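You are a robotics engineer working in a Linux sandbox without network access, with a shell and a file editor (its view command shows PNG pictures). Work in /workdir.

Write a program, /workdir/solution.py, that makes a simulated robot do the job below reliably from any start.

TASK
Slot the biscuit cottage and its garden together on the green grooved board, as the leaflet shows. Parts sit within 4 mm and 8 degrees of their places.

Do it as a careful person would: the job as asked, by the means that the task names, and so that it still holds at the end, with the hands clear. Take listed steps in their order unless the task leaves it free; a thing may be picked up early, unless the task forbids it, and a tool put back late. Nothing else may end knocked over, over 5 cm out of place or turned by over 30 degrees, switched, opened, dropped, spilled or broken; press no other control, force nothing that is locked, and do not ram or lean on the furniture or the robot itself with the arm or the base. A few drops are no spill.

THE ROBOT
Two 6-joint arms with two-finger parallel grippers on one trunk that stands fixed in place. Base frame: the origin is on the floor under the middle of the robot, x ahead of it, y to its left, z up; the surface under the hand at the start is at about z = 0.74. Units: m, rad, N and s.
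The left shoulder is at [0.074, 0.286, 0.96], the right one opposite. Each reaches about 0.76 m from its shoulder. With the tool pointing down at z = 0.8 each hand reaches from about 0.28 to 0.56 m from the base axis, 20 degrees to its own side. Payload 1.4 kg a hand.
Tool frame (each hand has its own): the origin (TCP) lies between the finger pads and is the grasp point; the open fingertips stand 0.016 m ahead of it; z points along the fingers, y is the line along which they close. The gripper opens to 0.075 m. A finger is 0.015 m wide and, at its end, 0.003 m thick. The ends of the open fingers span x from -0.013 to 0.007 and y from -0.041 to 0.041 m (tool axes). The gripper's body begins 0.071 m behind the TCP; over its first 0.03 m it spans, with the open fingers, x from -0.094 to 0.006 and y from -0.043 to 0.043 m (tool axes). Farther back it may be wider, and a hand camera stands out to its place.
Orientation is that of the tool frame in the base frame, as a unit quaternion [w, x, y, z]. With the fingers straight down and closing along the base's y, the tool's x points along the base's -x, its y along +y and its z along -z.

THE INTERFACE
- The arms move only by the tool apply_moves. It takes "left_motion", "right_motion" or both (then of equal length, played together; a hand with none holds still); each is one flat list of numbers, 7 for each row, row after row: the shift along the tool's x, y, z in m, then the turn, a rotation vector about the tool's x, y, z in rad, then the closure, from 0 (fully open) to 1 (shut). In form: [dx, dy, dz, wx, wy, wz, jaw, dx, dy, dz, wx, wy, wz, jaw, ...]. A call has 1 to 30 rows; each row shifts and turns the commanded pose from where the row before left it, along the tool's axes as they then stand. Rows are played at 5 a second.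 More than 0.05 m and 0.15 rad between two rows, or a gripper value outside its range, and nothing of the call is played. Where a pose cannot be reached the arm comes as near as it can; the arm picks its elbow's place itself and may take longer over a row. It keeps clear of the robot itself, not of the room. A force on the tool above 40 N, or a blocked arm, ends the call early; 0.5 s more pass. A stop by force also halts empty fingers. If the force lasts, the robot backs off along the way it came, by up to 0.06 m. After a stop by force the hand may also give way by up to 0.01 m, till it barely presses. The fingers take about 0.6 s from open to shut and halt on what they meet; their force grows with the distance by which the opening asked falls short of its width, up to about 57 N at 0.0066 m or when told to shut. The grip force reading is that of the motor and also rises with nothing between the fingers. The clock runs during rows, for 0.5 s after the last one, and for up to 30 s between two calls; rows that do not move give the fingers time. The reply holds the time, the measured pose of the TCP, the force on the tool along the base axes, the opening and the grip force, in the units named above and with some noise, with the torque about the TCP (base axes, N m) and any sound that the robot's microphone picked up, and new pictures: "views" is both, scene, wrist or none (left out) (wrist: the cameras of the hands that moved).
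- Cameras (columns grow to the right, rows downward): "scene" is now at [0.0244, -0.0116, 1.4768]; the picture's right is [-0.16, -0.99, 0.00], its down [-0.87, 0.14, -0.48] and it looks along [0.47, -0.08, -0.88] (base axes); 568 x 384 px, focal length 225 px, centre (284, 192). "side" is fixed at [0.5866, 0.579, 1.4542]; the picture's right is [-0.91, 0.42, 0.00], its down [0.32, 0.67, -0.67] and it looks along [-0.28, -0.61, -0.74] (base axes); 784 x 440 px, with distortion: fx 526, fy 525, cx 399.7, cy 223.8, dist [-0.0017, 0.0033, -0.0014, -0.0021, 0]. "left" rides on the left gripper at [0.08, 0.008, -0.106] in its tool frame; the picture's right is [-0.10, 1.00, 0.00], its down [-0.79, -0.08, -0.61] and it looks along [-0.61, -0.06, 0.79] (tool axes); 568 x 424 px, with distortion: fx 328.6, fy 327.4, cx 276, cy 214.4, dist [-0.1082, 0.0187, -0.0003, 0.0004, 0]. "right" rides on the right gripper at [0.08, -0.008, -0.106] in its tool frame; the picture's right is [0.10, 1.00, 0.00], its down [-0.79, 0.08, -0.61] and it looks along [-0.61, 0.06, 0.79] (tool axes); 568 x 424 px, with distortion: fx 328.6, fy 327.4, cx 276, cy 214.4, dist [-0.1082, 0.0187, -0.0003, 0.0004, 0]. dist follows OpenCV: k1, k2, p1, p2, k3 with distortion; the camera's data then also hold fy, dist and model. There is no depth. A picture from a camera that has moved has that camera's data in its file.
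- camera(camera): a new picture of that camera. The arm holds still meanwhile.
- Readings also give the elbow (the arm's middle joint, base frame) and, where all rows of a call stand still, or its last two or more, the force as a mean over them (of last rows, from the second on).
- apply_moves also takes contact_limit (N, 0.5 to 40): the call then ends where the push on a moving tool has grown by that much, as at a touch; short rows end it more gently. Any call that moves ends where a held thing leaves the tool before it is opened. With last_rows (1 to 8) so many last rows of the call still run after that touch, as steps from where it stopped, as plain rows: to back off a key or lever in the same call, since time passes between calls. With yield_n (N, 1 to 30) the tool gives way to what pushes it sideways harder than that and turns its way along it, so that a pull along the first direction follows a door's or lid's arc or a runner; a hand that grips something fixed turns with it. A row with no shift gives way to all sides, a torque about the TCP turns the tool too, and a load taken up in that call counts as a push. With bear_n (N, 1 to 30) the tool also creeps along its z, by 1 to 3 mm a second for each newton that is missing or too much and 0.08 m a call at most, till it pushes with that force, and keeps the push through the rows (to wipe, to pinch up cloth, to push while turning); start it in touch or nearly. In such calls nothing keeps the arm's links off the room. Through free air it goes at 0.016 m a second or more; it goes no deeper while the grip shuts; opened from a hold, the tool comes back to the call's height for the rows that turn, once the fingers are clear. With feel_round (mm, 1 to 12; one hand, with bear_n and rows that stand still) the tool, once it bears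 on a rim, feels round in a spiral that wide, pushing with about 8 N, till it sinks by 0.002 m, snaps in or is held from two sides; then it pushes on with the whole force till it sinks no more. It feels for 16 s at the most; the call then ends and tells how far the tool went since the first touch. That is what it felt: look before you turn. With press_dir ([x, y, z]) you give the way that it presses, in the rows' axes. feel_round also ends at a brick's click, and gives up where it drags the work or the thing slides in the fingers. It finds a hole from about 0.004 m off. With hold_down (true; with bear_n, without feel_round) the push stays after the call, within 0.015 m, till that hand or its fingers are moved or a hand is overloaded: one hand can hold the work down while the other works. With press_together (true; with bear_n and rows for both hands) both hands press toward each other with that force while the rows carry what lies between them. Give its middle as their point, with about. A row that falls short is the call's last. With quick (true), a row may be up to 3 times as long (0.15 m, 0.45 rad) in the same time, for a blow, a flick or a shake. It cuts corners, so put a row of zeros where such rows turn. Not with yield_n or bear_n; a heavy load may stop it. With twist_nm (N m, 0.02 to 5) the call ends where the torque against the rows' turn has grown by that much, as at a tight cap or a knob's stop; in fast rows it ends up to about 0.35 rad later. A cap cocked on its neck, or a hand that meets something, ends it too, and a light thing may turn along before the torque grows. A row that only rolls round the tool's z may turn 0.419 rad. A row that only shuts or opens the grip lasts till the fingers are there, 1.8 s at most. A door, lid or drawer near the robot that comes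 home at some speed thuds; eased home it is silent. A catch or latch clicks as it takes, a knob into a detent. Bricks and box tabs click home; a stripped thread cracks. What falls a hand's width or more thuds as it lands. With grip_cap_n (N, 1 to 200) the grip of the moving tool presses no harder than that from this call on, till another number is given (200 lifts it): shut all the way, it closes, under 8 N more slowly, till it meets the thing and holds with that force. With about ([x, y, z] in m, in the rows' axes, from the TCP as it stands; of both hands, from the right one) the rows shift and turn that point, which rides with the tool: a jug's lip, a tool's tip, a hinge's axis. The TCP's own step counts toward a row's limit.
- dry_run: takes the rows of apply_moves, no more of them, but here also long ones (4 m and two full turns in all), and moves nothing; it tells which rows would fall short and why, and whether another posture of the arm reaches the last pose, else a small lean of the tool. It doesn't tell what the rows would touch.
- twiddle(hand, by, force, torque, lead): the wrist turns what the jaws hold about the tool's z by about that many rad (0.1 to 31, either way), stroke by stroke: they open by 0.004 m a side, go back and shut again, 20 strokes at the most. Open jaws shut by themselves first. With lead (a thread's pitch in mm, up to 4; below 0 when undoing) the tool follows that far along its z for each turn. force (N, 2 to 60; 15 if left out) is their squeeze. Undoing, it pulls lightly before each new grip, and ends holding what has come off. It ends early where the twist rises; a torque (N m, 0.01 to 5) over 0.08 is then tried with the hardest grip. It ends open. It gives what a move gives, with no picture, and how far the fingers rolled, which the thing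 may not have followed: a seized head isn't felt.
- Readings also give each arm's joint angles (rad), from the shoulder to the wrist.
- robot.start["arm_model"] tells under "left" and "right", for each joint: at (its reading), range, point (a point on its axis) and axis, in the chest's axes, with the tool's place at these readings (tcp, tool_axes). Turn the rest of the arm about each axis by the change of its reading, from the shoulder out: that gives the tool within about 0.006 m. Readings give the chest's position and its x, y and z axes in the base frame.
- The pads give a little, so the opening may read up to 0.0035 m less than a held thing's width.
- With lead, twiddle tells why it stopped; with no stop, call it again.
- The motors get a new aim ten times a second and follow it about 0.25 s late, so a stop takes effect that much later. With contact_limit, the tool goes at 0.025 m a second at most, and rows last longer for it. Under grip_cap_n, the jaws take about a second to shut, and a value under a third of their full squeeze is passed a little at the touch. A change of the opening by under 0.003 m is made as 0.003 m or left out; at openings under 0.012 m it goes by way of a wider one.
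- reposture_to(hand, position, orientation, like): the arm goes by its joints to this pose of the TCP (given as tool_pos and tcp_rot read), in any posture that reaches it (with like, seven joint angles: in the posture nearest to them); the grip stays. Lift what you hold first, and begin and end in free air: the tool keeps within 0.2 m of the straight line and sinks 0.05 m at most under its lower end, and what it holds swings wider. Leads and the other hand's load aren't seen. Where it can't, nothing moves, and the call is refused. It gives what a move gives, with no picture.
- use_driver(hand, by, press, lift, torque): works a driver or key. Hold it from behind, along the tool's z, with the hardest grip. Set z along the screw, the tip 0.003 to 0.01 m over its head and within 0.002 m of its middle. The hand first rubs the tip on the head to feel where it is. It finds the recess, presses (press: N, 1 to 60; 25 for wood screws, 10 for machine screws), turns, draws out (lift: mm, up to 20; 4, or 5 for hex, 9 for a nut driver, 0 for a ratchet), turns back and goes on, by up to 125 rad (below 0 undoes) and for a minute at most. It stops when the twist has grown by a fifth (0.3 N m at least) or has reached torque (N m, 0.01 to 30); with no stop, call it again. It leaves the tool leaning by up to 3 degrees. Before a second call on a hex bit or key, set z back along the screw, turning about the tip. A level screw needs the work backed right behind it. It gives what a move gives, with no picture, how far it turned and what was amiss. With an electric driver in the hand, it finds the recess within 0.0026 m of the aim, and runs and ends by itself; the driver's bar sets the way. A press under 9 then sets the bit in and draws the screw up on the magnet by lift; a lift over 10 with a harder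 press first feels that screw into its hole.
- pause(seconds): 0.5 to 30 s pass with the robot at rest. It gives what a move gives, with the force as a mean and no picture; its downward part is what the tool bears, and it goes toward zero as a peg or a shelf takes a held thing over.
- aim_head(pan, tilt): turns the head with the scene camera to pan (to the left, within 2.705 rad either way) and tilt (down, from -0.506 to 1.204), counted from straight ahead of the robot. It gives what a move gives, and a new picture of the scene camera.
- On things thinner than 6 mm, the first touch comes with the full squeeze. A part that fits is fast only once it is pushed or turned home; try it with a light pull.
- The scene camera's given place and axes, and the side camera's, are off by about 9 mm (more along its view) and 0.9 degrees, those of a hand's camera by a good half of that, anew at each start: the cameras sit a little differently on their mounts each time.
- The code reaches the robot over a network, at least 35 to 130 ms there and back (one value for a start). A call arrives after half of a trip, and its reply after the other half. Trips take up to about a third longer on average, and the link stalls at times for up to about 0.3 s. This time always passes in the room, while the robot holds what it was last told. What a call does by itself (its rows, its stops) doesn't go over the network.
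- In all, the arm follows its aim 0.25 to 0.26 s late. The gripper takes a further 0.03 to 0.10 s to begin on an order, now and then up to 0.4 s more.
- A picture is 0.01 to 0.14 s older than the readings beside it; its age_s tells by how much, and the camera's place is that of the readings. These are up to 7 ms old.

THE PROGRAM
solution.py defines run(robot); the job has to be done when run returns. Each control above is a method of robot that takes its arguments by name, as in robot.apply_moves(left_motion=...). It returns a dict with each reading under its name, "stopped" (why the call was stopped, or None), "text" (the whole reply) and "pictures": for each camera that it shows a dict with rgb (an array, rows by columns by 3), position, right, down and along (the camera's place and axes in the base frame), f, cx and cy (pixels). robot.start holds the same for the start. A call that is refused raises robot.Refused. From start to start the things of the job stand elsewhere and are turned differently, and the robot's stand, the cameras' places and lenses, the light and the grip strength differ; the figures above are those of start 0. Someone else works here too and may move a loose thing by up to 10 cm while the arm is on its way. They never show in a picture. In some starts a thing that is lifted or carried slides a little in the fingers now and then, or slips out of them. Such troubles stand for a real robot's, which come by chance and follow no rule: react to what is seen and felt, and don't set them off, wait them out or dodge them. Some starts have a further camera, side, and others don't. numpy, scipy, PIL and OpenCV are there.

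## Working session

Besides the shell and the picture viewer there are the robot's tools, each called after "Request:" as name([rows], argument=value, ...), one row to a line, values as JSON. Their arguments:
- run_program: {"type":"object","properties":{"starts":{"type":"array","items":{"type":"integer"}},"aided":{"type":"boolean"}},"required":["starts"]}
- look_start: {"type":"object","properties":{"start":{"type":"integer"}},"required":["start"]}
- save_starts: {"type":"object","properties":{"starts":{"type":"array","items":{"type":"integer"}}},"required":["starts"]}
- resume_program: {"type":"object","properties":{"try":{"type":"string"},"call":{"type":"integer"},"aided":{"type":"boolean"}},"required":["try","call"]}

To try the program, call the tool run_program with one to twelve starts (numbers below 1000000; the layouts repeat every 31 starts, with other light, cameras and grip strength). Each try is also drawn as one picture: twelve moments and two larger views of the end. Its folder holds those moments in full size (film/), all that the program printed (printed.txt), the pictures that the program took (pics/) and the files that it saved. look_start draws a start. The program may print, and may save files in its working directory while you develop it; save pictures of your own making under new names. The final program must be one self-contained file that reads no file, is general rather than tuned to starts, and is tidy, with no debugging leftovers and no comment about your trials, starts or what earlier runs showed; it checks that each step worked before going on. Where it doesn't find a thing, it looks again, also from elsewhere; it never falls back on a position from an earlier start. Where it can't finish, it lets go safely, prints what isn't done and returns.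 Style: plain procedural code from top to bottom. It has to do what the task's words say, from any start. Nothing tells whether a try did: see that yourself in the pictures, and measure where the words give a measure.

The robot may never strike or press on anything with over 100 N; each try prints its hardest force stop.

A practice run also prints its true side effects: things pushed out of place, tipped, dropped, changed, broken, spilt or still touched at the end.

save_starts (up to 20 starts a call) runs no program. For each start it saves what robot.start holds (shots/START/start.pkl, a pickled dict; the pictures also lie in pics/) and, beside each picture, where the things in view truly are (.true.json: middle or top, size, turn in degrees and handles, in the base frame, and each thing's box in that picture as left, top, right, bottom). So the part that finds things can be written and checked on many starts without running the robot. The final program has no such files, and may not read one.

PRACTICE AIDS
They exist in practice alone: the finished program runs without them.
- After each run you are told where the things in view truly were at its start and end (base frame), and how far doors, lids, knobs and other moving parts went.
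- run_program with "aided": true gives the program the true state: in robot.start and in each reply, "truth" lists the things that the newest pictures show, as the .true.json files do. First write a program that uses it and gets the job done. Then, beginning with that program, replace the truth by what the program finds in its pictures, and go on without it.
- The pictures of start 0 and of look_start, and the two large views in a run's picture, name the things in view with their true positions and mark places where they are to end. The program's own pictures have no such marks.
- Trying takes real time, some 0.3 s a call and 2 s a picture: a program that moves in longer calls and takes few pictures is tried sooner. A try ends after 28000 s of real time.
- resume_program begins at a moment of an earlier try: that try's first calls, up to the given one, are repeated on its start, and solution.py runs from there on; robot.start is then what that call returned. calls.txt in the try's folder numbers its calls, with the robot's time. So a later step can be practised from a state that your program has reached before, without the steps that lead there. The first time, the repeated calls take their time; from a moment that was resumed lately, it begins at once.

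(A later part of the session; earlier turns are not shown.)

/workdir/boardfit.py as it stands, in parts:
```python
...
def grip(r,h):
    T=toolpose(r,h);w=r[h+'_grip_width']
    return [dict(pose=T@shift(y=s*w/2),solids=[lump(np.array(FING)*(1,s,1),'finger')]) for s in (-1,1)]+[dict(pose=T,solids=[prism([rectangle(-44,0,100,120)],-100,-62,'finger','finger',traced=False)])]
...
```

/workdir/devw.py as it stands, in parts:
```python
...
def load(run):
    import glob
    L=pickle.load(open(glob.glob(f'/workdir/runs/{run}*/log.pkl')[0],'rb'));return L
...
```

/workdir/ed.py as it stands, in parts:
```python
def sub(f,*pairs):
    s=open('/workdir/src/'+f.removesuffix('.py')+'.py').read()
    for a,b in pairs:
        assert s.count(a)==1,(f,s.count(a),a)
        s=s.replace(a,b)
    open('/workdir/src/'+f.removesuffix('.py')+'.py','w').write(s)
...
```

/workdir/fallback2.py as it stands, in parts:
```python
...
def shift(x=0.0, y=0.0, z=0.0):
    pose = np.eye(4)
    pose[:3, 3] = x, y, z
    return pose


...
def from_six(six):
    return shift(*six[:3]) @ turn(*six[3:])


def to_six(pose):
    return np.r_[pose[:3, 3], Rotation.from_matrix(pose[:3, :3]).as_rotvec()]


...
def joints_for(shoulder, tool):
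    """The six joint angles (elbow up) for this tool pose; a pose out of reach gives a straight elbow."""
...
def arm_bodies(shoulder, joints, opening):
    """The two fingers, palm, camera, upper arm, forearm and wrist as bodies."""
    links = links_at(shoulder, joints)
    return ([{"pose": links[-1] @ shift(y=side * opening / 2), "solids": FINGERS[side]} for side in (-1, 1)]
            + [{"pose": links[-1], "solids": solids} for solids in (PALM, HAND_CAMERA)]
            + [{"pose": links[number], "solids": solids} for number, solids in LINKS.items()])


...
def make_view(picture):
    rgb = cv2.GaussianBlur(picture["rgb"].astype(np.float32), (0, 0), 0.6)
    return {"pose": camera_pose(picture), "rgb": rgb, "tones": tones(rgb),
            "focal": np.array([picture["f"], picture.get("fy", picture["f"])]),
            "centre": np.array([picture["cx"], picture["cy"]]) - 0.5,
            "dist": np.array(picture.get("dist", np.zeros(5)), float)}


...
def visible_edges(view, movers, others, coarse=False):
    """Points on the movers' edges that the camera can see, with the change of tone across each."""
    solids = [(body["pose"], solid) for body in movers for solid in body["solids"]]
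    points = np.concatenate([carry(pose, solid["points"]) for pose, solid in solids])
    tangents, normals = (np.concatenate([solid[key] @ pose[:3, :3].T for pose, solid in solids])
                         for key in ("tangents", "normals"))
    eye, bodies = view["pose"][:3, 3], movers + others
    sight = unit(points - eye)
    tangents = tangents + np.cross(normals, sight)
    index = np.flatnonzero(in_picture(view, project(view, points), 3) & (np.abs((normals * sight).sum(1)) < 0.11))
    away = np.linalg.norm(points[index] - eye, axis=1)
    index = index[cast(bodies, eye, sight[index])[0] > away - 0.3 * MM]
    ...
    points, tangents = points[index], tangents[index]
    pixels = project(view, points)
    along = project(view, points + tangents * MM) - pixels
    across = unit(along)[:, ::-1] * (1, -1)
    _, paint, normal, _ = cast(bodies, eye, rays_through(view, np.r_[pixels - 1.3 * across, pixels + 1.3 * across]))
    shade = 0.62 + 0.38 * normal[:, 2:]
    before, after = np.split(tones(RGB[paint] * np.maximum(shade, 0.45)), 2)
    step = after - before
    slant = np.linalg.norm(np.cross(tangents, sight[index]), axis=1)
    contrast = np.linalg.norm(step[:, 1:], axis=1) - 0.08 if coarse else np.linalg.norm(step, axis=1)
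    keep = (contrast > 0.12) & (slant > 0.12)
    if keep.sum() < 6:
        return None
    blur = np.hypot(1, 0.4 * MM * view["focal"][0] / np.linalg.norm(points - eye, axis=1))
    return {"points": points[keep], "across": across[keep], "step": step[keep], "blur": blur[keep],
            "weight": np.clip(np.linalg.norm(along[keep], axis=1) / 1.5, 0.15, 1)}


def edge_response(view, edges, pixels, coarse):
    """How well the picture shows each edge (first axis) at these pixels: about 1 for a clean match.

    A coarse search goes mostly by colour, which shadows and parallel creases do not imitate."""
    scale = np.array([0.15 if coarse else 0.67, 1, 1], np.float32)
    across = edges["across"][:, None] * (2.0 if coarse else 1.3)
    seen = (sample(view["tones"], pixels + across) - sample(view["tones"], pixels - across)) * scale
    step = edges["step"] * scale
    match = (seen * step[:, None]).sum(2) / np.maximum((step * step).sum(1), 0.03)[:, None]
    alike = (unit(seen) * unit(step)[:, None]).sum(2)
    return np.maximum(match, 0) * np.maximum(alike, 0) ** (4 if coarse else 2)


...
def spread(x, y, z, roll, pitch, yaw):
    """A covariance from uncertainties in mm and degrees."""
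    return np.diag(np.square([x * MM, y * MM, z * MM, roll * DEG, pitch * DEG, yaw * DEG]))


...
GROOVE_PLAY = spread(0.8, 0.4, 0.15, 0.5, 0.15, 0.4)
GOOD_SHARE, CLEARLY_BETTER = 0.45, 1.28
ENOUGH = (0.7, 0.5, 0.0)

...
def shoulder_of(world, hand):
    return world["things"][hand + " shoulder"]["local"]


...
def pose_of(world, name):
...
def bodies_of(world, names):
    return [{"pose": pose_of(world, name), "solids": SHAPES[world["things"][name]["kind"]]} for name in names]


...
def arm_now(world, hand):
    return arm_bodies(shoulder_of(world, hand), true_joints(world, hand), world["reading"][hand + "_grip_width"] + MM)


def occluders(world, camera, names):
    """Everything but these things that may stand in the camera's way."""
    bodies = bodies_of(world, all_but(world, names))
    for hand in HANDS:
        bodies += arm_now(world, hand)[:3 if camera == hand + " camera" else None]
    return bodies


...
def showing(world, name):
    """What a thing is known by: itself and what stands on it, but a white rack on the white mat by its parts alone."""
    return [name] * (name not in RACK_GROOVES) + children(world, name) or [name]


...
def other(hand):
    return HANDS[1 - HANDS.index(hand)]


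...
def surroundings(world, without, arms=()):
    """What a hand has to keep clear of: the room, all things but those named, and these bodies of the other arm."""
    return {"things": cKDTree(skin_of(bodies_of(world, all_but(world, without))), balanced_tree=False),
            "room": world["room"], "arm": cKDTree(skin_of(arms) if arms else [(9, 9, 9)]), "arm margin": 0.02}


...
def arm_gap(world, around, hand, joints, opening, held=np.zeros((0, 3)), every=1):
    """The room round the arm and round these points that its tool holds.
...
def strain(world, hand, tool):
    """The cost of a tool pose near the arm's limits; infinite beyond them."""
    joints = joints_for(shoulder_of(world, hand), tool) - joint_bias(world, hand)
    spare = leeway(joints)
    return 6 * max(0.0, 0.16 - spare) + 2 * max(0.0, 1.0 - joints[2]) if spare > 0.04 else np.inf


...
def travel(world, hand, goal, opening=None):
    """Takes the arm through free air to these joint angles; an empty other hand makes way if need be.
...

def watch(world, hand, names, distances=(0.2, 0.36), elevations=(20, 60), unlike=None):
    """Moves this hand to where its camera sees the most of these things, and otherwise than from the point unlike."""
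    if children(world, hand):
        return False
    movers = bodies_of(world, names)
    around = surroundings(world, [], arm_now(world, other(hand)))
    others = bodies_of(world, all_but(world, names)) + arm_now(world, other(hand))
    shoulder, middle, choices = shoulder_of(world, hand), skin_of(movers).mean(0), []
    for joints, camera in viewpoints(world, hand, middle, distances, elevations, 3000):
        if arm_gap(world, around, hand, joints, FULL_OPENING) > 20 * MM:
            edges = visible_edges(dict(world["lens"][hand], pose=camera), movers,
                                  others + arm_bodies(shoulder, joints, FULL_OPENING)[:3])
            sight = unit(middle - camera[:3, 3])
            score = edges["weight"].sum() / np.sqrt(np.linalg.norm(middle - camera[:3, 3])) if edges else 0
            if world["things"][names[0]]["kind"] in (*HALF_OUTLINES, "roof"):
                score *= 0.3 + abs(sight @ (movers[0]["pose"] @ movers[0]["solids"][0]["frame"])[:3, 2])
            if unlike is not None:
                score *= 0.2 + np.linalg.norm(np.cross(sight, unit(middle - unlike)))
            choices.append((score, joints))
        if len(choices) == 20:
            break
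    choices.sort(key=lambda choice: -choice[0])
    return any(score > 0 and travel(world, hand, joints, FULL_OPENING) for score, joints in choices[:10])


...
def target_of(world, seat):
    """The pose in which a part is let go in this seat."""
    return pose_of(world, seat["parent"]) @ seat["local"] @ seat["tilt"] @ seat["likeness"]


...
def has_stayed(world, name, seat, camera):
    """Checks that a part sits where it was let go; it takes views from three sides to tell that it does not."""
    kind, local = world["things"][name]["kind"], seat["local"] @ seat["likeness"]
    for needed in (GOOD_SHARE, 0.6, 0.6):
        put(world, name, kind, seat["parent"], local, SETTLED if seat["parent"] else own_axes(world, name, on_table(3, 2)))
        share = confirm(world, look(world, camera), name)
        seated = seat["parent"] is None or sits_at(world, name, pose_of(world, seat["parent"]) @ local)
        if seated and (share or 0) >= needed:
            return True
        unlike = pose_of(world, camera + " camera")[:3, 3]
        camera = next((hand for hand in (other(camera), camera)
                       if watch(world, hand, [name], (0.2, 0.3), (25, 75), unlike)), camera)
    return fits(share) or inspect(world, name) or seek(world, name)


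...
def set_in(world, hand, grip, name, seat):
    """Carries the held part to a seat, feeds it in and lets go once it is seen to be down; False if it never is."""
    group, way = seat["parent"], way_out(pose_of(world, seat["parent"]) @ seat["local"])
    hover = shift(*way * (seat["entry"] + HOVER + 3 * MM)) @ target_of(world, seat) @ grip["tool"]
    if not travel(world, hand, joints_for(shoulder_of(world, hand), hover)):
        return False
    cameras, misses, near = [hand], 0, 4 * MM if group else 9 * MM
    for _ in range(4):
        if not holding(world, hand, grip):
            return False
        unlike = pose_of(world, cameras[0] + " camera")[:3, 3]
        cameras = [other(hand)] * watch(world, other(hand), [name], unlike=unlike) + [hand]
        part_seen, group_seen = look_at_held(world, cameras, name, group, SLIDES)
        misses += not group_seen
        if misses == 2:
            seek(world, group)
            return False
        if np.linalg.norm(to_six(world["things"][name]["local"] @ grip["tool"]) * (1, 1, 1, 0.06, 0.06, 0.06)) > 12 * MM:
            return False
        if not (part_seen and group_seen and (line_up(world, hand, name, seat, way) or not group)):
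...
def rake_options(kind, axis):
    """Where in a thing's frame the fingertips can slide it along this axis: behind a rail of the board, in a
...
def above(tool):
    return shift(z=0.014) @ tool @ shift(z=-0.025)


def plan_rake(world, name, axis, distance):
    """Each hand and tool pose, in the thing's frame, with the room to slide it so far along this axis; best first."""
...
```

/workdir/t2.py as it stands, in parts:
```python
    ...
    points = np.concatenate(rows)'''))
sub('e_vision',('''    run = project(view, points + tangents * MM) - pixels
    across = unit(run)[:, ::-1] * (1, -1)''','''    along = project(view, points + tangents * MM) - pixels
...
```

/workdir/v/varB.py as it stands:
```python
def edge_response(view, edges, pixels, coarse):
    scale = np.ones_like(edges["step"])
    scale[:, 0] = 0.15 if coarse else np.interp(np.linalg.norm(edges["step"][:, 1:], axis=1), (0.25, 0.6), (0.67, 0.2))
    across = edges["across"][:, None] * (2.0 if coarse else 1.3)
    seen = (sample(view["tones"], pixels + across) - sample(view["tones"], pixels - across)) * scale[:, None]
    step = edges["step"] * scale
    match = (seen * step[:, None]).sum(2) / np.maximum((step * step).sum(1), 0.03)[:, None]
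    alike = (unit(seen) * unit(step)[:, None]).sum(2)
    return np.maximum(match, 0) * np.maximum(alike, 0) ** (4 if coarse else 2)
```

```bash
cd /workdir && for i in $(seq 50); do [ -s v/bC.txt ] && break; sleep 8; done; cat v/bC.txt; cat src/k_run.py
```

```text
cleft tree    n  27 best share p10 0.72 med 0.85 | off>1mm 0.14 >2mm 0.04 | good&acc 0.86 bad&acc 0.067
wall          n  74 best share p10 0.78 med 0.83 | off>1mm 0.12 >2mm 0.02 | good&acc 0.88 bad&acc 0.049
pointed tree  n  32 best share p10 0.67 med 0.85 | off>1mm 0.18 >2mm 0.07 | good&acc 0.82 bad&acc 0.062
gable         n  50 best share p10 0.76 med 0.82 | off>1mm 0.12 >2mm 0.02 | good&acc 0.88 bad&acc 0.052
roof          n  54 best share p10 0.83 med 0.90 | off>1mm 0.07 >2mm 0.01 | good&acc 0.93 bad&acc 0.022
toadstool     n 121 best share p10 0.57 med 0.87 | off>1mm 0.31 >2mm 0.11 | good&acc 0.68 bad&acc 0.139
frog          n 127 best share p10 0.58 med 0.74 | off>1mm 0.24 >2mm 0.05 | good&acc 0.76 bad&acc 0.088
gumdrop       n  67 best share p10 0.88 med 0.97 | off>1mm 0.34 >2mm 0.07 | good&acc 0.66 bad&acc 0.131
gate          n  71 best share p10 0.72 med 0.86 | off>1mm 0.29 >2mm 0.07 | good&acc 0.71 bad&acc 0.155
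fence         n 293 best share p10 0.66 med 0.81 | off>1mm 0.24 >2mm 0.08 | good&acc 0.75 bad&acc 0.111
# ---------------------------------------------------------------- the job

def open_work(world, kind):
    """The places of this kind that are not yet filled, and the parts that are not yet in a place."""
    places, names = [], [name for name, thing in world["things"].items() if thing["kind"] == kind]
    for place in PLACES[kind]:
        there = [name for name in names if world["things"][name]["parent"] == "board"
                 and sits_at(world, name, pose_of(world, "board") @ place)]
        if there:
            names.remove(there[0])
        else:
            places.append(place)
    return places, names


def build(world, kind):
    """Fills the places of one kind of part; True once all are filled.

    A fallen part comes first, then the place for which something has been slid into reach, then the hardest."""
    world["failed"], eased = [], None
    for _ in range(2 * len(PLACES[kind]) + 10):
        places, names = open_work(world, kind)
        hands_full = any(children(world, hand) for hand in HANDS)
        if not places or hands_full or any(missing(world, name) for name in ["board", *names]):
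            break
        fallen = [name for name in names if has_fallen(world["things"][name])]
        plans = [plan_route(world, kind, fallen[:1] or names, place) for place in places]
        costs = [plan["cost"] if plan else np.inf for plan in plans]
        order = sorted(range(len(places)), key=lambda i: costs[i] if fallen else -np.inf if places[i] is eased else -costs[i])
        if costs[order[0]] > AWKWARD and not fallen and ease_reach(world, kind, names, places[order[0]]):
            eased = places[order[0]]
            continue
        plan = next((plans[i] for i in order if plans[i]), None)
        if plan is None:
            break
        if not (take(world, plan) and deliver(world, plan)):
            world["failed"].append(plan)
    return not open_work(world, kind)[0]


def review(world):
    """Looks the work over from both sides, and searches for any part that is plainly no longer where it was set."""
    shares = {name: [] for name in children(world, "board") if world["things"][name]["kind"] not in COVERED}
    for hand in HANDS:
        if watch(world, hand, showing(world, "board"), (0.22, 0.3), (40, 70)):
            view = look(world, hand)
            if fits(track(world, view, "board", NUDGED)):
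                for name, seen in shares.items():
                    seen += [share for share in [track(world, view, name, UNSETTLED)] if share is not None]
        park(world, hand)
    for name, seen in shares.items():
        if not (fits(max(seen, default=None)) and in_place(world, name)):
            inspect(world, name) or seek(world, name)


def clear_hands(world):
    """Puts down on the table whatever a hand still holds, and draws both hands back."""
    for hand in HANDS:
        for name in children(world, hand):
            grip = grip_at(inv(world["things"][name]["local"]), world["reading"][hand + "_grip_width"] / MM, 0)
            station = station_for_held(world, hand, grip, name, dumping_seats(world, name))
            if station:
                travel(world, hand, joints_for(shoulder_of(world, hand), shift(z=2 * MM) @ station["tools"][0]))
            world["things"][name].update(parent=None, local=pose_of(world, name))
            set_opening(world, hand, opening_for(grip, 4 * MM))
            play(world, hand, [])
    park_both(world)


def assemble(world):
    """Follows the leaflet step by step, then looks the work over and mends what has come out of place."""
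    if not survey(world):
        print("Not done: the board or some of the kit was not found.")
    elif all(build(world, kind) for kind in ORDER):
        return_board(world)
        review(world)
        for kind in ORDER:
            if kind not in COVERED:
                build(world, kind)


def run(robot):
    world = new_world(robot)
    for stage in (assemble, clear_hands):
        try:
            stage(world)
        except robot.Refused as refusal:
            print("The robot refused a call:", refusal)
    for kind in ORDER:
        if open_work(world, kind)[0]:
            print(f"Not done: {len(open_work(world, kind)[0])} x {kind} not in place.")
```

```bash
cd /workdir && cat > v/bb.py <<'EOF'
"""bb.py VARIANT: board fits from the logged estimate"""
import sys,os; sys.path.insert(0,'/workdir')
import core
from core import *
import pickle,copy
V=sys.argv[1]
if V!='A': exec(open(f'/workdir/v/var{V}.py').read(),core.__dict__)
C=pickle.load(open('/workdir/v/cases.pkl','rb'));R={}
for i,(run,n,name,w0,q,cam) in list(enumerate(C))[::5]:
    q=dict(q);q['rgb']=cv2.imdecode(q['rgb'],1);v=make_view(q);v['camera']=cam+' camera';v['pose']=pose_of(w0,v['camera'])
    for nm in ('board','garden rack'):
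        f=pose_of(w0,nm);g=showing(w0,nm)
        r=core.fit(v,bodies_of(w0,g),occluders(w0,v['camera'],g),f,spread(1.5,1.5,1.5,.3,.3,.4))
        if r and r['count']>=12: R[i,nm]=(r['share'],r['count'],to_six(inv(pose_of(w0,name))@f@from_six(r['six'])@inv(f)@pose_of(w0,name))[:3])
pickle.dump(R,open(f'/workdir/v/bb{V}.pkl','wb'))
EOF
(python3 v/bb.py A &) ; python3 v/bb.py C; sleep 5; python3 - <<'EOF'
import pickle,numpy as np
np.set_printoptions(precision=2,suppress=True)
A,C=(pickle.load(open(f'/workdir/v/bb{x}.pkl','rb')) for x in 'AC')
for nm in ('board','garden rack'):
    K=[k for k in A if k in C and k[1]==nm];print(nm,len(K),len([k for k in A if k[1]==nm]))
    for D in (A,C):
        print(' share',np.percentile([D[k][0] for k in K],[2,10,50,90]),'count',np.median([D[k][1] for k in K]),'move',np.percentile([np.linalg.norm(D[k][2])*1e3 for k in K],[50,90,98]))
    print(' diff',np.percentile([np.linalg.norm(A[k][2]-C[k][2])*1e3 for k in K],[50,90,98]))
EOF
```

```text
board 196 196
 share [0.55 0.63 0.7  0.79] count 590.6558365568329 move [0.41 0.95 1.78]
 share [0.61 0.68 0.76 0.84] count 466.78737724229626 move [0.41 1.1  1.78]
 diff [0.21 0.55 0.72]
garden rack 74 76
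 share [0.5  0.57 0.74 0.87] count 58.680374399417076 move [1.17 2.49 3.67]
 share [0.58 0.68 0.8  0.93] count 44.388293411761055 move [1.13 2.39 3.29]
 diff [0.16 0.4  0.69]
```

```bash
cd /workdir && cat src/g_plan.py && cat ed.py
```

```text
# ---------------------------------------------------------------- keeping clear

ARM_PADS = np.concatenate([np.full(len(solid["skin"]), solid["pad"])
                           for body in arm_bodies(np.eye(4), np.zeros(6), 0) for solid in body["solids"]])
HAND_POINTS = len(skin_of(arm_bodies(np.eye(4), np.zeros(6), 0)[:4]))
UP = np.array([0.0, 0.0, 1.0])
FAR, ROBOT_FRONT = 0.04, 0.115
ROBOT_PLATE = np.array([(-1, -0.45, 0.797), (0.168, 0.45, 0.854)])


def other(hand):
    return HANDS[1 - HANDS.index(hand)]


def mark_room(world):
    """Boxes to keep out of: the table, the robot, the wall, and what may stand left of and behind the kit."""
    points = np.r_[world["corners"], skin_of(bodies_of(world, PLATES))]
    points = points[points[:, 2] > TABLE_Z / 2]
    world["corners"] = np.array([points.min(0), points.max(0)])
    back, left = world["corners"][1, :2] + (0.015, 0.04)
    cleared = max(left, *(pose_of(world, name)[1, 3] + 0.025 for name in children(world, None)))
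    world["room"] = np.array(
        [[(-1, -1, 0), (2, 1, TABLE_Z - 0.008)], ROBOT_PLATE,
         [(-1, -0.05, 0), (0.01, 0.05, 2)], [(-1, -2, 0), (2, world["wall"] - 2 * MM, 2)],
         [(0.15, cleared, 0), (2, 1, TABLE_Z + 0.02)],
         [(pose_of(world, "house rack")[0, 3] - 0.09, left + 0.025, 0), (2, 1, 0.9)]]
        + [[(back + 0.4 * height, world["leaflet"], 0), (2, 1, TABLE_Z + height + 0.06)]
           for height in np.arange(0, 0.25, 0.03)])


def is_free(world, point):
    """Whether the table at this point lies outside the boxes to keep out of."""
    point = np.r_[point[:2], TABLE_Z + 0.01]
    return not ((world["room"][:, 0] < point) & (point < world["room"][:, 1])).all(1).any()


def surroundings(world, without, arms=()):
    """What a hand has to keep clear of: the room, all things but those named, and these bodies of the other arm."""
    return {"things": cKDTree(skin_of(bodies_of(world, all_but(world, without))), balanced_tree=False),
            "room": world["room"], "arm": cKDTree(skin_of(arms) if arms else [(9, 9, 9)]), "arm margin": 0.02}


def box_gap(points, box):
    outside = points - np.clip(points, *box)
    return np.sqrt(np.einsum("ij,ij->i", outside, outside).min())


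def gap(around, points, pads):
    """The least distance of these padded points from the surroundings, up to FAR."""
    low, high, least = points.min(0) - FAR, points.max(0) + FAR, FAR
    for tree, margin in ((around["things"], 0.0), (around["arm"], around["arm margin"])):
        limit = least + margin + pads
        near = ((points > tree.mins - limit[:, None]) & (points < tree.maxes + limit[:, None])).all(1)
        if near.any():
            away = tree.query(points[near], eps=0.1, distance_upper_bound=limit[near].max())[0]
            least = min(least, (away - pads[near]).min() - margin)
    for box in around["room"][((around["room"][:, 0] < high) & (around["room"][:, 1] > low)).all(1)]:
        least = min(least, box_gap(points, box))
    return least


def arm_gap(world, around, hand, joints, opening, held=np.zeros((0, 3)), every=1):
    """The room round the arm and round these points that its tool holds.

    The robot keeps off its own plate by its readings, so there the arm also counts as it reads."""
    arm = arm_bodies(shoulder_of(world, hand), joints, opening)
    skin = skin_of(arm)
    room = gap(around, np.r_[skin[::every], carry(arm[2]["pose"], held)], np.r_[ARM_PADS[::every], np.zeros(len(held))])
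    if box_gap(skin[::9], ROBOT_PLATE) < 2 * FAR:
        read = skin_of(arm_bodies(SHOULDER[hand], joints - joint_bias(world, hand), opening))
        room = min(room, box_gap(read, ROBOT_PLATE) - 4 * MM)
    return min(room, skin[:HAND_POINTS, 0].min() - ROBOT_FRONT)


def strain(world, hand, tool):
    """The cost of a tool pose near the arm's limits; infinite beyond them."""
    joints = joints_for(shoulder_of(world, hand), tool) - joint_bias(world, hand)
    spare = leeway(joints)
    return 6 * max(0.0, 0.16 - spare) + 2 * max(0.0, 1.0 - joints[2]) if spare > 0.04 else np.inf


# ---------------------------------------------------------------- choosing a grip

# Where the fingers may close on two edges of a biscuit: the frame of the touch, the width (mm) and the cost.
# A wall is held between its slots, a gable between its peg and the lower side of a tab.
EDGE_GRIPS = {kind: [(shift(z=z * MM), width, cost) for z, width, cost in grips] for kind, grips in {
    "wall": [(57, 60.8, 0.5)], "cleft tree": [(58, 43, 0), (36, 58, 0.1)], "pointed tree": [(58, 43, 0), (36, 58, 0.2)],
    "toadstool": [(25, 44, 0)], "frog": [(38, 42, 0)], "gate": [(27, 44, 0), (33, 44, 0.3)],
    "fence": [(25, 68, 0), (31, 68, 0.3)]}.items()}
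EDGE_GRIPS["gable"] = [(shift(z=100 * MM) @ turn(y=side * SLOPE) @ spot(side * 18.5, 0, 10.5, 0), 62, 0) for side in (-1, 1)]
FINGER_ROOM = {"wall": 2.4}
# x and z (mm) of spots where they may pinch its faces, and the cost: held so, it can swivel in the fingers.
FACE_GRIPS = {
    "wall": [(0, 50, 1.0), (18, 50, 1.1), (47, 48, 1.6)], "gable": [(0, 86, 1.0), (22, 76, 1.2), (45, 55, 1.7)],
    "cleft tree": [(11, 58, 1.0), (19, 42, 1.2)], "pointed tree": [(17, 47, 1.2), (22, 32, 1.4)],
    "toadstool": [(0, 39, 1.0)], "frog": [(0, 42, 1.0)], "gate": [(0, 37, 1.0)], "fence": [(0, 30, 1.0), (17, 30, 1.2)],
}
# How far above its place (mm) a part first meets what takes it.
ENTRY = {"gable": 60, "pointed tree": 72, "roof": 13, "gumdrop": 10}
HOVER = 9 * MM
DETOUR = 1.5


def grip_at(tool, width, cost, spare=40, rough=False, skew=0.0):
    """A grip: the tool's pose in the part's frame, the width held and the room for a finger.

    A rough grip only serves to fetch a part; a skew one turns it by that angle as the fingers shut."""
    return {"tool": tool @ turn(x=skew), "width": width * MM, "cost": cost + 4 * abs(skew), "spare": spare * MM,
            "rough": rough, "skew": skew}


def grips_for(kind):
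    """The ways to hold a part. A gumdrop by the wall or far away can only be pinched askew, to fetch it."""
    grips = []
    for lean in np.arange(-70, 71, 7) * DEG:
        tool, cost, dip = turn(y=lean) @ DOWN, 0.8 * lean ** 2, abs(np.sin(lean))
        for touch, width, extra in EDGE_GRIPS.get(kind, []):
            grips.append(grip_at(touch @ spot(0, 0, 3 * dip * (kind == "gable"), 90) @ tool @ shift(z=-6 * MM),
                                 width, cost + extra, FINGER_ROOM.get(kind, 40)))
        for x, z, extra in FACE_GRIPS.get(kind, []):
            grips += [grip_at(spot(side * x, 0, z, 0) @ tool, 8, cost + extra) for side in (-1, 1)[not x:]]
        if kind == "roof" and abs(lean) < 50 * DEG:
            grips += [grip_at(spot(x, 0, 0.5 + z + 6.5 * dip, 0) @ tool @ shift(z=-FINGERTIP),
                              58, 2 * cost + abs(x) / 40 + z)
                      for x, z in ((-14, 0), (0, 0), (14, 0), (0, 2))]
        if kind == "gumdrop" and -57 * DEG < lean < 36 * DEG:
            grips.append(grip_at(shift(z=9.5 * MM) @ tool @ shift(z=(7 - 4 * dip) * MM - FINGERTIP), 24, cost, 6))
            for askew in np.array([-17, -9, 9, 17]) * DEG:
                height = 18.5 * abs(np.sin(askew)) + (4 - dip) * np.cos(lean) + 6.5 * dip
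                grips.append(grip_at(shift(z=height * MM) @ turn(x=askew) @ tool @ shift(z=(4 - dip) * MM - FINGERTIP),
                                     24, cost + 14 * askew ** 2, 3.5, True))
    return grips


def fallen_grips_for(kind):
    """Further ways to hold a biscuit that has fallen.

    Flat on the table, its edges leave room only for the fingertips' corners; propped up, it can be pinched by its rim."""
    grips = [grip_at(touch @ spot(0, -2 * side, 0, 90) @ turn(y=side * lean) @ DOWN
                     @ shift(x=-6.5 * MM * side * min(4 * np.cos(lean), 1), z=-FINGERTIP),
                     width, 1 + extra, FINGER_ROOM.get(kind, 40))
             for touch, width, extra in EDGE_GRIPS.get(kind, []) for side in (-1, 1)
             for lean in np.r_[34:77:7, 90, 104, 118] * DEG]
    if kind == "roof":
        grips += [grip_at(spot(x, 0, 4, 0) @ turn(y=lean) @ DOWN @ shift(z=3.5 * MM - FINGERTIP),
                          58, 1 + abs(x) / 40, rough=True)
                  for x in (0, -14, 14, -28, 28, -42, 42, -50, 50) for lean in np.arange(-84, 85, 14) * DEG]
    for heading in () if kind == "gumdrop" else np.arange(-90, 91, 15) * DEG:
        ray = shift(*SKINS[kind].mean(0)) @ SHAPES[kind][0]["frame"] @ turn(z=heading)
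        skin = carry(inv(ray), SKINS[kind])
        rim = ray @ shift(x=skin[np.abs(skin[:, 1]) < 4 * MM, 0].max() - 12 * MM)
        grips += [grip_at(rim @ turn(z=slant) @ turn(y=-90 * DEG) @ turn(z=roll) @ shift(z=-FINGERTIP),
                          8, 2.5, spare=6.5, rough=True, skew=skew)
                  for slant, roll, skew in np.radians(list(product((-50, -20, 20, 50), (-90, 90), (-16, 0, 16))))]
    return grips


def clear_of_palm(kind, grips):
    part, palm = cKDTree(SKINS[kind]), skin_of([{"pose": np.eye(4), "solids": PALM + HAND_CAMERA}])
    return [grip for grip in grips if part.query(carry(grip["tool"], palm))[0].min() > 10 * MM]


GRIPS = {kind: clear_of_palm(kind, grips_for(kind)) for kind in ORDER}
FALLEN_GRIPS = {kind: clear_of_palm(kind, fallen_grips_for(kind)) for kind in ORDER}


def likenesses(kind):
    """The turns that leave a part looking the same."""
    count = 24 if kind == "gumdrop" else 2
    return [turn(z=2 * np.pi * i / count) for i in range(count)]


def misfit(world, name, pose):
    """How far a part is from this pose: its middle in mm, and its turn in degrees."""
    kind, off = world["things"][name]["kind"], inv(pose) @ pose_of(world, name)
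    middle = (SKINS[kind].min(0) + SKINS[kind].max(0)) / 2
    if kind == "gumdrop":
        turned = np.arccos(np.clip(off[2, 2], -1, 1))
    else:
        turned = min(np.linalg.norm(to_six(off @ likeness)[3:]) for likeness in likenesses(kind))
    return np.linalg.norm(carry(off, middle) - middle) / MM, turned / DEG


def sits_at(world, name, pose):
    away, turned = misfit(world, name, pose)
    return away < 3.5 and turned < 7


def in_place(world, name):
    return any(sits_at(world, name, pose_of(world, "board") @ place) for place in PLACES[world["things"][name]["kind"]])


def has_fallen(seat):
    """Whether a loose part lies on its side or on top of something."""
    return seat["parent"] is None and (seat["local"][2, 2] < np.cos(3 * DEG) or seat["local"][2, 3] > TABLE_Z + 3 * MM)


def opening_for(grip, spare):
    """The fingers' opening with this much to spare on either side, as far as there is room for it."""
    return min(grip["width"] + 2 * min(spare, grip["spare"]), FULL_OPENING)


def way_out(pose):
    """The direction in which a part leaves the seat that it has in this pose."""
    return pose[:3, 2] if pose[2, 2] > 0.7 else UP


def seat_at(parent, local, entry, cost=0.0, tilt=np.eye(4), name=None):
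    """A seat that a part meets entry above it; it is let go there, displaced by tilt."""
    return {"parent": parent, "local": local, "entry": entry, "cost": cost, "tilt": tilt, "name": name}


def seats_for(kind, place):
    """Where the hand needs it, a roof is hooked over its tabs too flat, or a foot set in its groove askew."""
    if kind == "roof":
        hinge = shift(y=29 * MM)
        tilts = [(8 * angle, hinge @ turn(x=-angle) @ inv(hinge)) for angle in np.array([0, 5, 9, 13, 17]) * DEG]
    else:
        angles = (0,) if kind in ENTRY else (0, -4, 4, -7, 7)
        tilts = [(abs(angle) / 4, shift(z=abs(angle) * MM / 4) @ turn(x=angle * DEG)) for angle in angles]
    return [seat_at("board", place, ENTRY.get(kind, RAIL) * MM, cost, tilt) for cost, tilt in tilts]


def stations(world, hand, grip, kind, seats):
    """Each way in which the hand reaches one of these seats with this grip, cheapest first."""
    found, tips = [], np.array(box_corners((-6 * MM, 6 * MM), (-grip["width"] / 2, grip["width"] / 2), [FINGERTIP]))
    for seat in seats:
        pose = pose_of(world, seat["parent"]) @ seat["local"]
        for likeness in () if grip["rough"] and seat["parent"] else likenesses(kind):
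            low = pose @ seat["tilt"] @ likeness @ grip["tool"]
            high = shift(*way_out(pose) * (seat["entry"] + HOVER)) @ low
            cost = strain(world, hand, low) if carry(low, tips)[:, 2].min() > TABLE_Z - MM else np.inf
            cost = max(cost, strain(world, hand, high)) if np.isfinite(cost) else cost
            if np.isfinite(cost):
                found.append(dict(seat, likeness=likeness, tools=(low, high), cost=cost + seat["cost"]))
    return sorted(found, key=lambda station: station["cost"])


def best_station(world, around, hand, found, opening, budget):
    """The cheapest of these stations once the room round the hand is counted in."""
    best = None
    for station in found:
        if station["cost"] >= budget:
            break
        room = min(arm_gap(world, around[station["name"]], hand, joints_for(shoulder_of(world, hand), tool), opening)
                   for tool in station["tools"])
        cost = station["cost"] + (max(0.0, 8 * MM - room) / (5 * MM)) ** 2
        if room > 1.5 * MM and cost < budget:
            best, budget = dict(station, cost=cost), cost
    return best


def plan_move(world, kind, sources, targets):
    """The best hand and grip for taking a part from one of the sources to one of the targets; None if there is none."""
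    options, fallen = [], any(has_fallen(seat) for seat in sources)
    around = {seat["name"]: surroundings(world, [seat["name"]]) for seat in sources}
    for hand in HANDS:
        for grip in GRIPS[kind] + FALLEN_GRIPS[kind] * fallen:
            picks = stations(world, hand, grip, kind, sources)
            if fallen and not best_station(world, around, hand, picks, opening_for(grip, 8 * MM), np.inf):
                continue
            places = picks and stations(world, hand, grip, kind, targets)
            if places:
                grip = dict(grip, cost=grip["cost"] + sum(
                    failed["hand"] == hand and np.trace(inv(failed["grip"]["tool"]) @ grip["tool"]) > 3.9
                    for failed in world["failed"]))
                options.append((grip["cost"] + picks[0]["cost"] + places[0]["cost"], hand, grip, picks, places))
    best = {"cost": np.inf}
    for least, hand, grip, picks, places in sorted(options, key=lambda option: option[0]):
        if least >= best["cost"]:
            break
        budget = best["cost"] - grip["cost"]
        pick = best_station(world, around, hand, picks, opening_for(grip, 8 * MM), budget - places[0]["cost"])
        place = pick and best_station(world, {**around, None: around[pick["name"]]}, hand, places,
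                                      opening_for(grip, 4 * MM), budget - pick["cost"])
        if place:
            best = {"cost": grip["cost"] + pick["cost"] + place["cost"], "hand": hand, "grip": grip,
                    "pick": pick, "place": place, "targets": targets}
    return best if "hand" in best else None


def lying_pose(kind):
    """How a thing lies on the table, about its middle."""
    return shift(z=4 * MM) @ UPRIGHT @ shift(z=-SKINS[kind][:, 2].mean()) if kind in HALF_OUTLINES else np.eye(4)


def groove_seats(kind):
    """The grooves in which a standing biscuit could wait for a second grip."""
    return [seat_at(parent, spot(x, y, top, heading), RAIL * MM)
            for parent, top, grooves in [("board", LAWN_TOP, BOARD_GROOVES),
                                         *((rack, RACK_TOP, RACK_GROOVES[rack]) for rack in RACK_GROOVES)]
            for owner, x, y, heading in grooves if GROOVE_LENGTH[owner] > GROOVE_LENGTH.get(kind, np.inf) - 4]


def table_seats(world, kind, cost=0.0, headings=(0, 45, 90, 135), rest=np.eye(4)):
    return [seat_at(None, shift(world["front"] + x, y, TABLE_Z) @ turn(z=heading * DEG) @ rest, 0.0, cost)
            for x in (0.05, 0.1, 0.15, 0.22) for y in np.arange(-0.3, 0.31, 0.05)
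            for heading in headings[:1 if kind == "gumdrop" else None]]


def vacant(world, kind, seats):
    """Those of these seats where the part would touch nothing else."""
    things = surroundings(world, [name for hand in HANDS for name in children(world, hand)])["things"]
    above_rails = SKINS[kind][SKINS[kind][:, 2] > (RAIL + 8) * MM]
    return [seat for seat in seats if things.query(carry(pose_of(world, seat["parent"]) @ seat["local"],
                                                         above_rails if seat["parent"] else SKINS[kind]))[0].min() > 7 * MM]


def seats_of(world, names):
    return [seat_at(world["things"][name]["parent"], world["things"][name]["local"], RAIL * MM, name=name) for name in names]


def waiting_seats(world, kind):
    """Free grooves and spots on the table where a part can stand."""
    return vacant(world, kind, groove_seats(kind) + table_seats(world, kind, 2))


def dumping_seats(world, name):
    """Free spots on the table where a part can be put down just as it hangs, with the fingertips clear of the table."""
    kind, skin = world["things"][name]["kind"], skin_of(bodies_of(world, [name]))
    rest = shift(*-skin[:, :2].mean(0), -skin[:, 2].min()) @ pose_of(world, name)
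    tips = skin_of(arm_now(world, world["things"][name]["parent"])[:2])[:, 2].min()
    tilt = inv(rest) @ shift(z=max(skin[:, 2].min() - tips + 2 * MM, 0)) @ rest
    return [dict(seat, tilt=tilt) for seat in vacant(world, kind, table_seats(world, kind, 0, range(0, 360, 45), rest))]


def lying_seats(world, kind):
    """Free spots where a part can lie, top toward the robot: let go there flat, or still raised about one of its sides."""
    rest, tilts = lying_pose(kind), [(0.0, np.eye(4))]
    for heading, angle in product((0, 90, 180, 270), (30, 60)):
        side = inv(rest) @ turn(z=heading * DEG)
        hinge = side @ shift(x=carry(inv(side), SKINS[kind])[:, 0].max())
        tilts.append((angle / 30, hinge @ turn(y=angle * DEG) @ inv(hinge)))
    return [dict(seat, cost=cost, tilt=tilt) for cost, tilt in tilts
            for seat in vacant(world, kind, table_seats(world, kind, 0, (-135, -90, -45), rest))]


def plan_righting(world, kind, sources):
    """A move that stands a fallen part up anywhere or else first lays it down where that can be done."""
    upright, flat = waiting_seats(world, kind), lying_seats(world, kind)
    plan = plan_move(world, kind, sources, upright)
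    for _ in range(0 if plan else 8):
        plan = plan_move(world, kind, sources, flat)
        if plan is None:
            break
        laid = plan["place"]["local"]
        if plan_move(world, kind, [seat_at(None, laid, 0.0)], upright):
            return dict(plan, targets=[seat for seat in flat if (seat["local"] == laid).all()])
        flat, plan = [seat for seat in flat if np.abs(seat["local"] - laid).max() > 0.05], None
    return plan


def plan_route(world, kind, names, place):
    """The next move toward filling this place with one of these parts: straight there, or to a resting seat."""
    sources = seats_of(world, names)
    best = plan_move(world, kind, sources, seats_for(kind, place))
    if best is None or best["cost"] > 2 * DETOUR:
        rests = []
        for seat in vacant(world, kind, groove_seats(kind) or table_seats(world, kind)):
            onward = plan_move(world, kind, [seat], seats_for(kind, place))
            if onward:
                rests.append(dict(seat, cost=onward["cost"] + DETOUR))
        first = plan_move(world, kind, sources, rests)
        if first and (best is None or first["cost"] < best["cost"]):
            best = first
    return plan_righting(world, kind, sources) if best is None and has_fallen(sources[0]) else best
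def sub(f,*pairs):
    s=open('/workdir/src/'+f.removesuffix('.py')+'.py').read()
    for a,b in pairs:
        assert s.count(a)==1,(f,s.count(a),a)
        s=s.replace(a,b)
    open('/workdir/src/'+f.removesuffix('.py')+'.py','w').write(s)
def redo(f,start,end,new):
    s=open('/workdir/src/'+f.removesuffix('.py')+'.py').read();a=s.index(start);b=s.index(end,a+1) if end else len(s)
    open('/workdir/src/'+f.removesuffix('.py')+'.py','w').write(s[:a]+new+s[b:])
```

```bash
cd /workdir && grep -n "RAKE\|raked\|SEEK\|sought\|END\|REVIEW" runs/073_start150/dev.txt | cut -c1-170; grep -c "would meet" runs/07[23]_*/dev.txt; grep -n "leant" runs/07[23]_*/dev.txt runs/066_*/dev.txt | cut -c1-200
```

```text
292: 686 RAKE board [408.2   5.4 740. ] [  -0.1   -0.  -162.3] way [-0.95 -0.3 ] 40.0 call 323
298: 709  raked True board [370.5  -4.8 740. ] [  -0.1   -0.  -160.8]
517:1279 RAKE gumdrop 1 [ 470.2 -427.1  740. ] [0. 0. 0.] way [-1.  0.] 150.0 call 576
524:1333  raked True gumdrop 1 [ 316.5 -427.   740. ] [ 0.  0. -0.]
695:1991 RAKE board [370.3  -4.6 740. ] [  -0.2    0.1 -160.5] way [-0.94 -0.33] 80.0 call 782
702:2093  raked True board [313.9 -38.9 740.2] [  -0.2    0.1 -150.9]
766:2262 RAKE board [313.5 -38.7 740.2] [  -0.2    0.  -150.7] way [0.87 0.49] 70.0 call 877
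767:2263  raked False board [313.5 -38.7 740.2] [  -0.2    0.  -150.7]
768:2263 REVIEW call 877
792:2304 END t 1664.5 cpu 484 open {}
runs/072_start150/dev.txt:0
runs/072_start151/dev.txt:0
runs/072_start152/dev.txt:0
runs/072_start153/dev.txt:1
runs/072_start154/dev.txt:0
runs/072_start155/dev.txt:1
runs/072_start156/dev.txt:1
runs/072_start157/dev.txt:0
runs/073_start150/dev.txt:0
runs/073_start156/dev.txt:27
runs/073_start157/dev.txt:1
runs/073_start158/dev.txt:0
runs/073_start159/dev.txt:0
runs/073_start160/dev.txt:0
runs/073_start161/dev.txt:1
runs/073_start162/dev.txt:0
runs/073_start157/dev.txt:215: 485   !! call 200 apply_moves None ['right hand out of reach, approached as far as the arm can: row 24 (row 24: the arm would meet the other arm; short by 0.004 m and 0.
runs/073_start157/dev.txt:217: 492   !! call 201 apply_moves None ['the right forearm leant on something, up to 6 N']
```

```bash
cd /workdir && cat > /tmp/e1.py <<'EOF'
import sys; sys.path.insert(0,'/workdir')
from ed import *
sub('e_vision',
('''    return {"points": points[keep], "across": across[keep], "step": step[keep], "blur": blur[keep],
            "weight": np.clip(np.linalg.norm(along[keep], axis=1) / 1.5, 0.15, 1)}
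''','''    weight = np.clip(np.linalg.norm(along, axis=1) / 1.5, 0.15, 1) * np.interp(colour, (0.05, 0.3), (0.4, 1))
    return {"points": points[keep], "across": across[keep], "step": step[keep], "colour": colour[keep],
            "blur": blur[keep], "weight": weight[keep]}
'''),
('''    slant = np.linalg.norm(np.cross(tangents, sight[index]), axis=1)
    contrast = np.linalg.norm(step[:, 1:], axis=1) - 0.08 if coarse else np.linalg.norm(step, axis=1)
''','''    colour, slant = (np.linalg.norm(each, axis=1) for each in (step[:, 1:], np.cross(tangents, sight[index])))
    contrast = colour - 0.08 if coarse else np.linalg.norm(step, axis=1)
'''),
('''    """Points on the movers' edges that the camera can see, with the change of tone across each."""''',
 '''    """Points on the movers' edges that the camera can see, with the change of tone across each.

    An edge that shows only by its shading counts for less than one between two colours."""'''),
('''    A coarse search goes mostly by colour, which shadows and parallel creases do not imitate."""
    scale = np.array([0.15 if coarse else 0.67, 1, 1], np.float32)
''','''    Where the colour changes enough, and in a coarse search, brightness counts for little: shadows change it."""
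    scale = np.ones_like(edges["step"])
    scale[:, 0] = 0.15 if coarse else np.interp(edges["colour"], (0.25, 0.6), (0.67, 0.2))
'''),
('''pixels - across)) * scale
''','''pixels - across)) * scale[:, None]
'''))
sub('f_world',('ENOUGH = (0.7, 0.5, 0.0)','ENOUGH = (0.77, 0.58, 0.0)'),('GOOD_SHARE, CLEARLY_BETTER = 0.45, 1.28','GOOD_SHARE, CLEARLY_BETTER = 0.47, 1.25'))
sub('j_job',('(GOOD_SHARE, 0.6, 0.6)','(GOOD_SHARE, 0.65, 0.65)'),
('''    hover = shift(*way * (seat["entry"] + HOVER + 3 * MM)) @ target_of(world, seat) @ grip["tool"]
    if not travel(world, hand, joints_for(shoulder_of(world, hand), hover)):
        return False
''','''    shoulder, lowest = shoulder_of(world, hand), target_of(world, seat) @ grip["tool"]
    if not travel(world, hand, joints_for(shoulder, shift(*way * (seat["entry"] + HOVER + 3 * MM)) @ lowest)):
        return False
    stroke = arm_bodies(shoulder, joints_for(shoulder, lowest), FULL_OPENING)
'''),
('[name], unlike=unlike) + [hand]','[name], unlike=unlike, avoid=stroke) + [hand]'))
sub('i_look',
('''elevations=(20, 60), unlike=None):
    """Moves this hand to where its camera sees the most of these things, and otherwise than from the point unlike."""''',
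'''elevations=(20, 60), unlike=None, avoid=()):
    """Moves this hand to where its camera sees the most of these things, and otherwise than from the point unlike.

    It keeps clear of the other arm, and of any bodies to avoid."""'''),
('''    around = surroundings(world, [], arm_now(world, other(hand)))
    others = bodies_of''','''    around = surroundings(world, [], [*arm_now(world, other(hand)), *avoid])
    others = bodies_of'''))
EOF
python3 /tmp/e1.py && cat > /tmp/r1.py <<'EOF'
import sys; sys.path.insert(0,'/workdir')
from core import *
import pickle
L=pickle.load(open('/workdir/runs/073_start150/log.pkl','rb'));e=[x for x in L if x.get('call',0)<=877][-1];w=e.get('after',e['world'])
print(w['drawn'],w['front'],pose_of(w,'board').round(2))
for axis in ([-1.,0,0],[0,-1.,0],[0,1.,0]):
    axis=np.array(axis);print(axis,pose_of(w,'board')[:3,:3]@axis,[len(list(islice(plan_rake(w,'board',axis,d),5))) for d in (0.0,.02,.04,.07)])
axis=np.array([-1.,0,0]);pose=pose_of(w,'board');with_it=surroundings(w,[]);out=[]
for (tool,cost),hand in product(rake_options('board',axis),HANDS):
    s=[strain(w,hand,pose@t) for t in (tool,above(tool),shift(*axis*.076)@tool)]
    if max(s)<np.inf:
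        g=[arm_gap(w,with_it,hand,joints_for(shoulder_of(w,hand),pose@t),.002) for t in (tool,above(tool))]
        out.append((min(g[0]-.001,g[1]-.006),hand,(tool[:3,3]*1e3).round(),np.round(np.array(g)*1e3,1)))
for o in sorted(out,key=lambda o:-o[0])[:10]: print(o)
EOF
python3 /tmp/r1.py; sed -n 685,705p runs/073_start150/dev.txt | cut -c1-200
```

```text
[-0.11507944 -0.03938275  0.00022233] 0.23572237241172067 [[-0.87  0.49  0.    0.31]
 [-0.49 -0.87  0.   -0.04]
 [ 0.   -0.    1.    0.74]
 [ 0.    0.    0.    1.  ]]
[-1.  0.  0.] [ 0.87192626  0.48963144 -0.00237617] [0, 0, 0, 0]
[ 0. -1.  0.] [-0.48962979  0.8719295   0.00127296] [5, 5, 5, 5]
[0. 1. 0.] [ 0.48962979 -0.8719295  -0.00127296] [5, 5, 5, 5]
(np.float64(-0.002419335969559127), 'right', array([ 46., -91.,  22.]), array([-1.2,  3.6]))
(np.float64(-0.0024193396368234615), 'left', array([ 46., -91.,  22.]), array([-1.2,  3.6]))
(np.float64(-0.0024798956912312512), 'left', array([ 47., -91.,  24.]), array([-1.5,  5. ]))
(np.float64(-0.0024799015091080483), 'right', array([ 47., -91.,  24.]), array([-1.5,  5. ]))
(np.float64(-0.0027091365971251965), 'right', array([-53., -51.,  22.]), array([-1.7, 15.9]))
(np.float64(-0.003158407534354133), 'right', array([-59., -49.,  22.]), array([-2.2,  6.3]))
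(np.float64(-0.003388317162349102), 'right', array([-23., -88.,  22.]), array([-2.4,  3.2]))
(np.float64(-0.004029478504976355), 'left', array([ 39., -93.,  23.]), array([-3. ,  3.6]))
(np.float64(-0.004297363074701334), 'right', array([131.,  52.,  22.]), array([-3.3, 10.1]))
(np.float64(-0.004457924374393099), 'left', array([ 97., -38.,  23.]), array([-3.5,  4.7]))
1924    pic 217 left  board 0.73 rel 0.2 own [-0.1  0.  -0. ] [ 0. -0.  0.] 
1924    pic 217 left  fence 4 None rel 0.0 own [0. 0. 0.] [0. 0. 0.] 
1925    pic 218 left  board 0.73 rel 0.0 own [-0. -0. -0.] [ 0. -0. -0.] 
1925    pic 218 left  fence 4 None rel 0.0 own [0. 0. 0.] [0. 0. 0.] 
1927    pic 219 right board 0.75 rel 1.3 own [ 0.   0.1 -0. ] [-0.  0. -0.] 
1927    pic 219 right fence 4 0.67 rel 0.6 own [ 0.   0.3 -0.5] [ 0.  -0.1  0.1] 
1931    reach True [ 1.9 -0.6  2.8] [-0.1  0.  -0.1] call 781
1932    pic 220 left  board 0.76 rel 0.0 own [ 0. -0. -0.] [ 0. -0. -0.] 
1932    pic 220 left  fence 4 0.98 rel 0.2 own [ 0.1 -0.  -0.1] [ 0.3  0.1 -0.5] 
1932  set True fence 4 misfit [0.2 0.6] pre 0.2/0.9/0 call 782 t 1424.3
1991 RAKE board [370.3  -4.6 740. ] [  -0.2    0.1 -160.5] way [-0.94 -0.33] 80.0 call 782
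2020   travel right True [ 0.346 -0.317  1.146] lead [-1.3  2.   0.8] [ 0.1 -0.3 -0.2] call 784
2025   travel left True [0.375 0.094 0.804] lead [0.4 0.7 3.9] [-0.5 -0.1  0.1] call 786
2026    pic 221 left  board 0.64 rel 1.6 own [-0.   0.2 -0. ] [ 0. -0. -0.] 
2029    reach True [0.4 0.8 1.6] [-0.3  0.1  0.4] call 791
2033    reach True [-0.8 -0.8 -5.7] [ 0.2 -0.3 -0.1] call 793
2093    pic 222 left  board 0.69 rel 24.4 own [-16.4  13.4   0.1] [ 0.  -0.   9.6] 
2093  raked True board [313.9 -38.9 740.2] [  -0.2    0.1 -150.9]
2094 TAKE fence 2 right edge-7 at [-0. -1. 31.] tilt 0 cost 0.6 to board [-132.  -40.] call 803
2098   travel right True [ 0.383 -0.349  0.822] lead [-1.6  0.2  3. ] [ 0.4  0.4 -0.1] call 804
2098    pic 223 right garden rack 0.6 rel 4.3 own [ 0.5 -0.3 -0. ] [ 0. -0. -0.] 
```

```bash
cd /workdir && cat sol_dev.py solution.py | head -20; timeout 500 python3 fakerun.py 5 3 2>&1 | tail -5; cat sm.sh
```

```text
import sys; sys.path.insert(0,'/workdir')
import devrun,core
def run(robot): devrun.main(robot,core.run)
import sys; sys.path.insert(0,'/workdir')
import devrun,core
def run(robot): devrun.main(robot,core.run)
3 0.36  -13 MOVED board [399  52]|MOVED board [436 -14]|rake roof 2 80|FACE  fence 2.5|FACE  fence 1.6 101s
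#!/bin/bash
for d in /workdir/runs/$1_*; do echo "== $(basename $d)"; grep -E "END|DROP|worst|FAILED|SEEK|sought|survey False|RAKE|!!|set False|took False|Error" $d/dev.txt | sed 's/np.float64//g;s/  */ /g' | cut -c1-130 | head -${2:-14}; done
```

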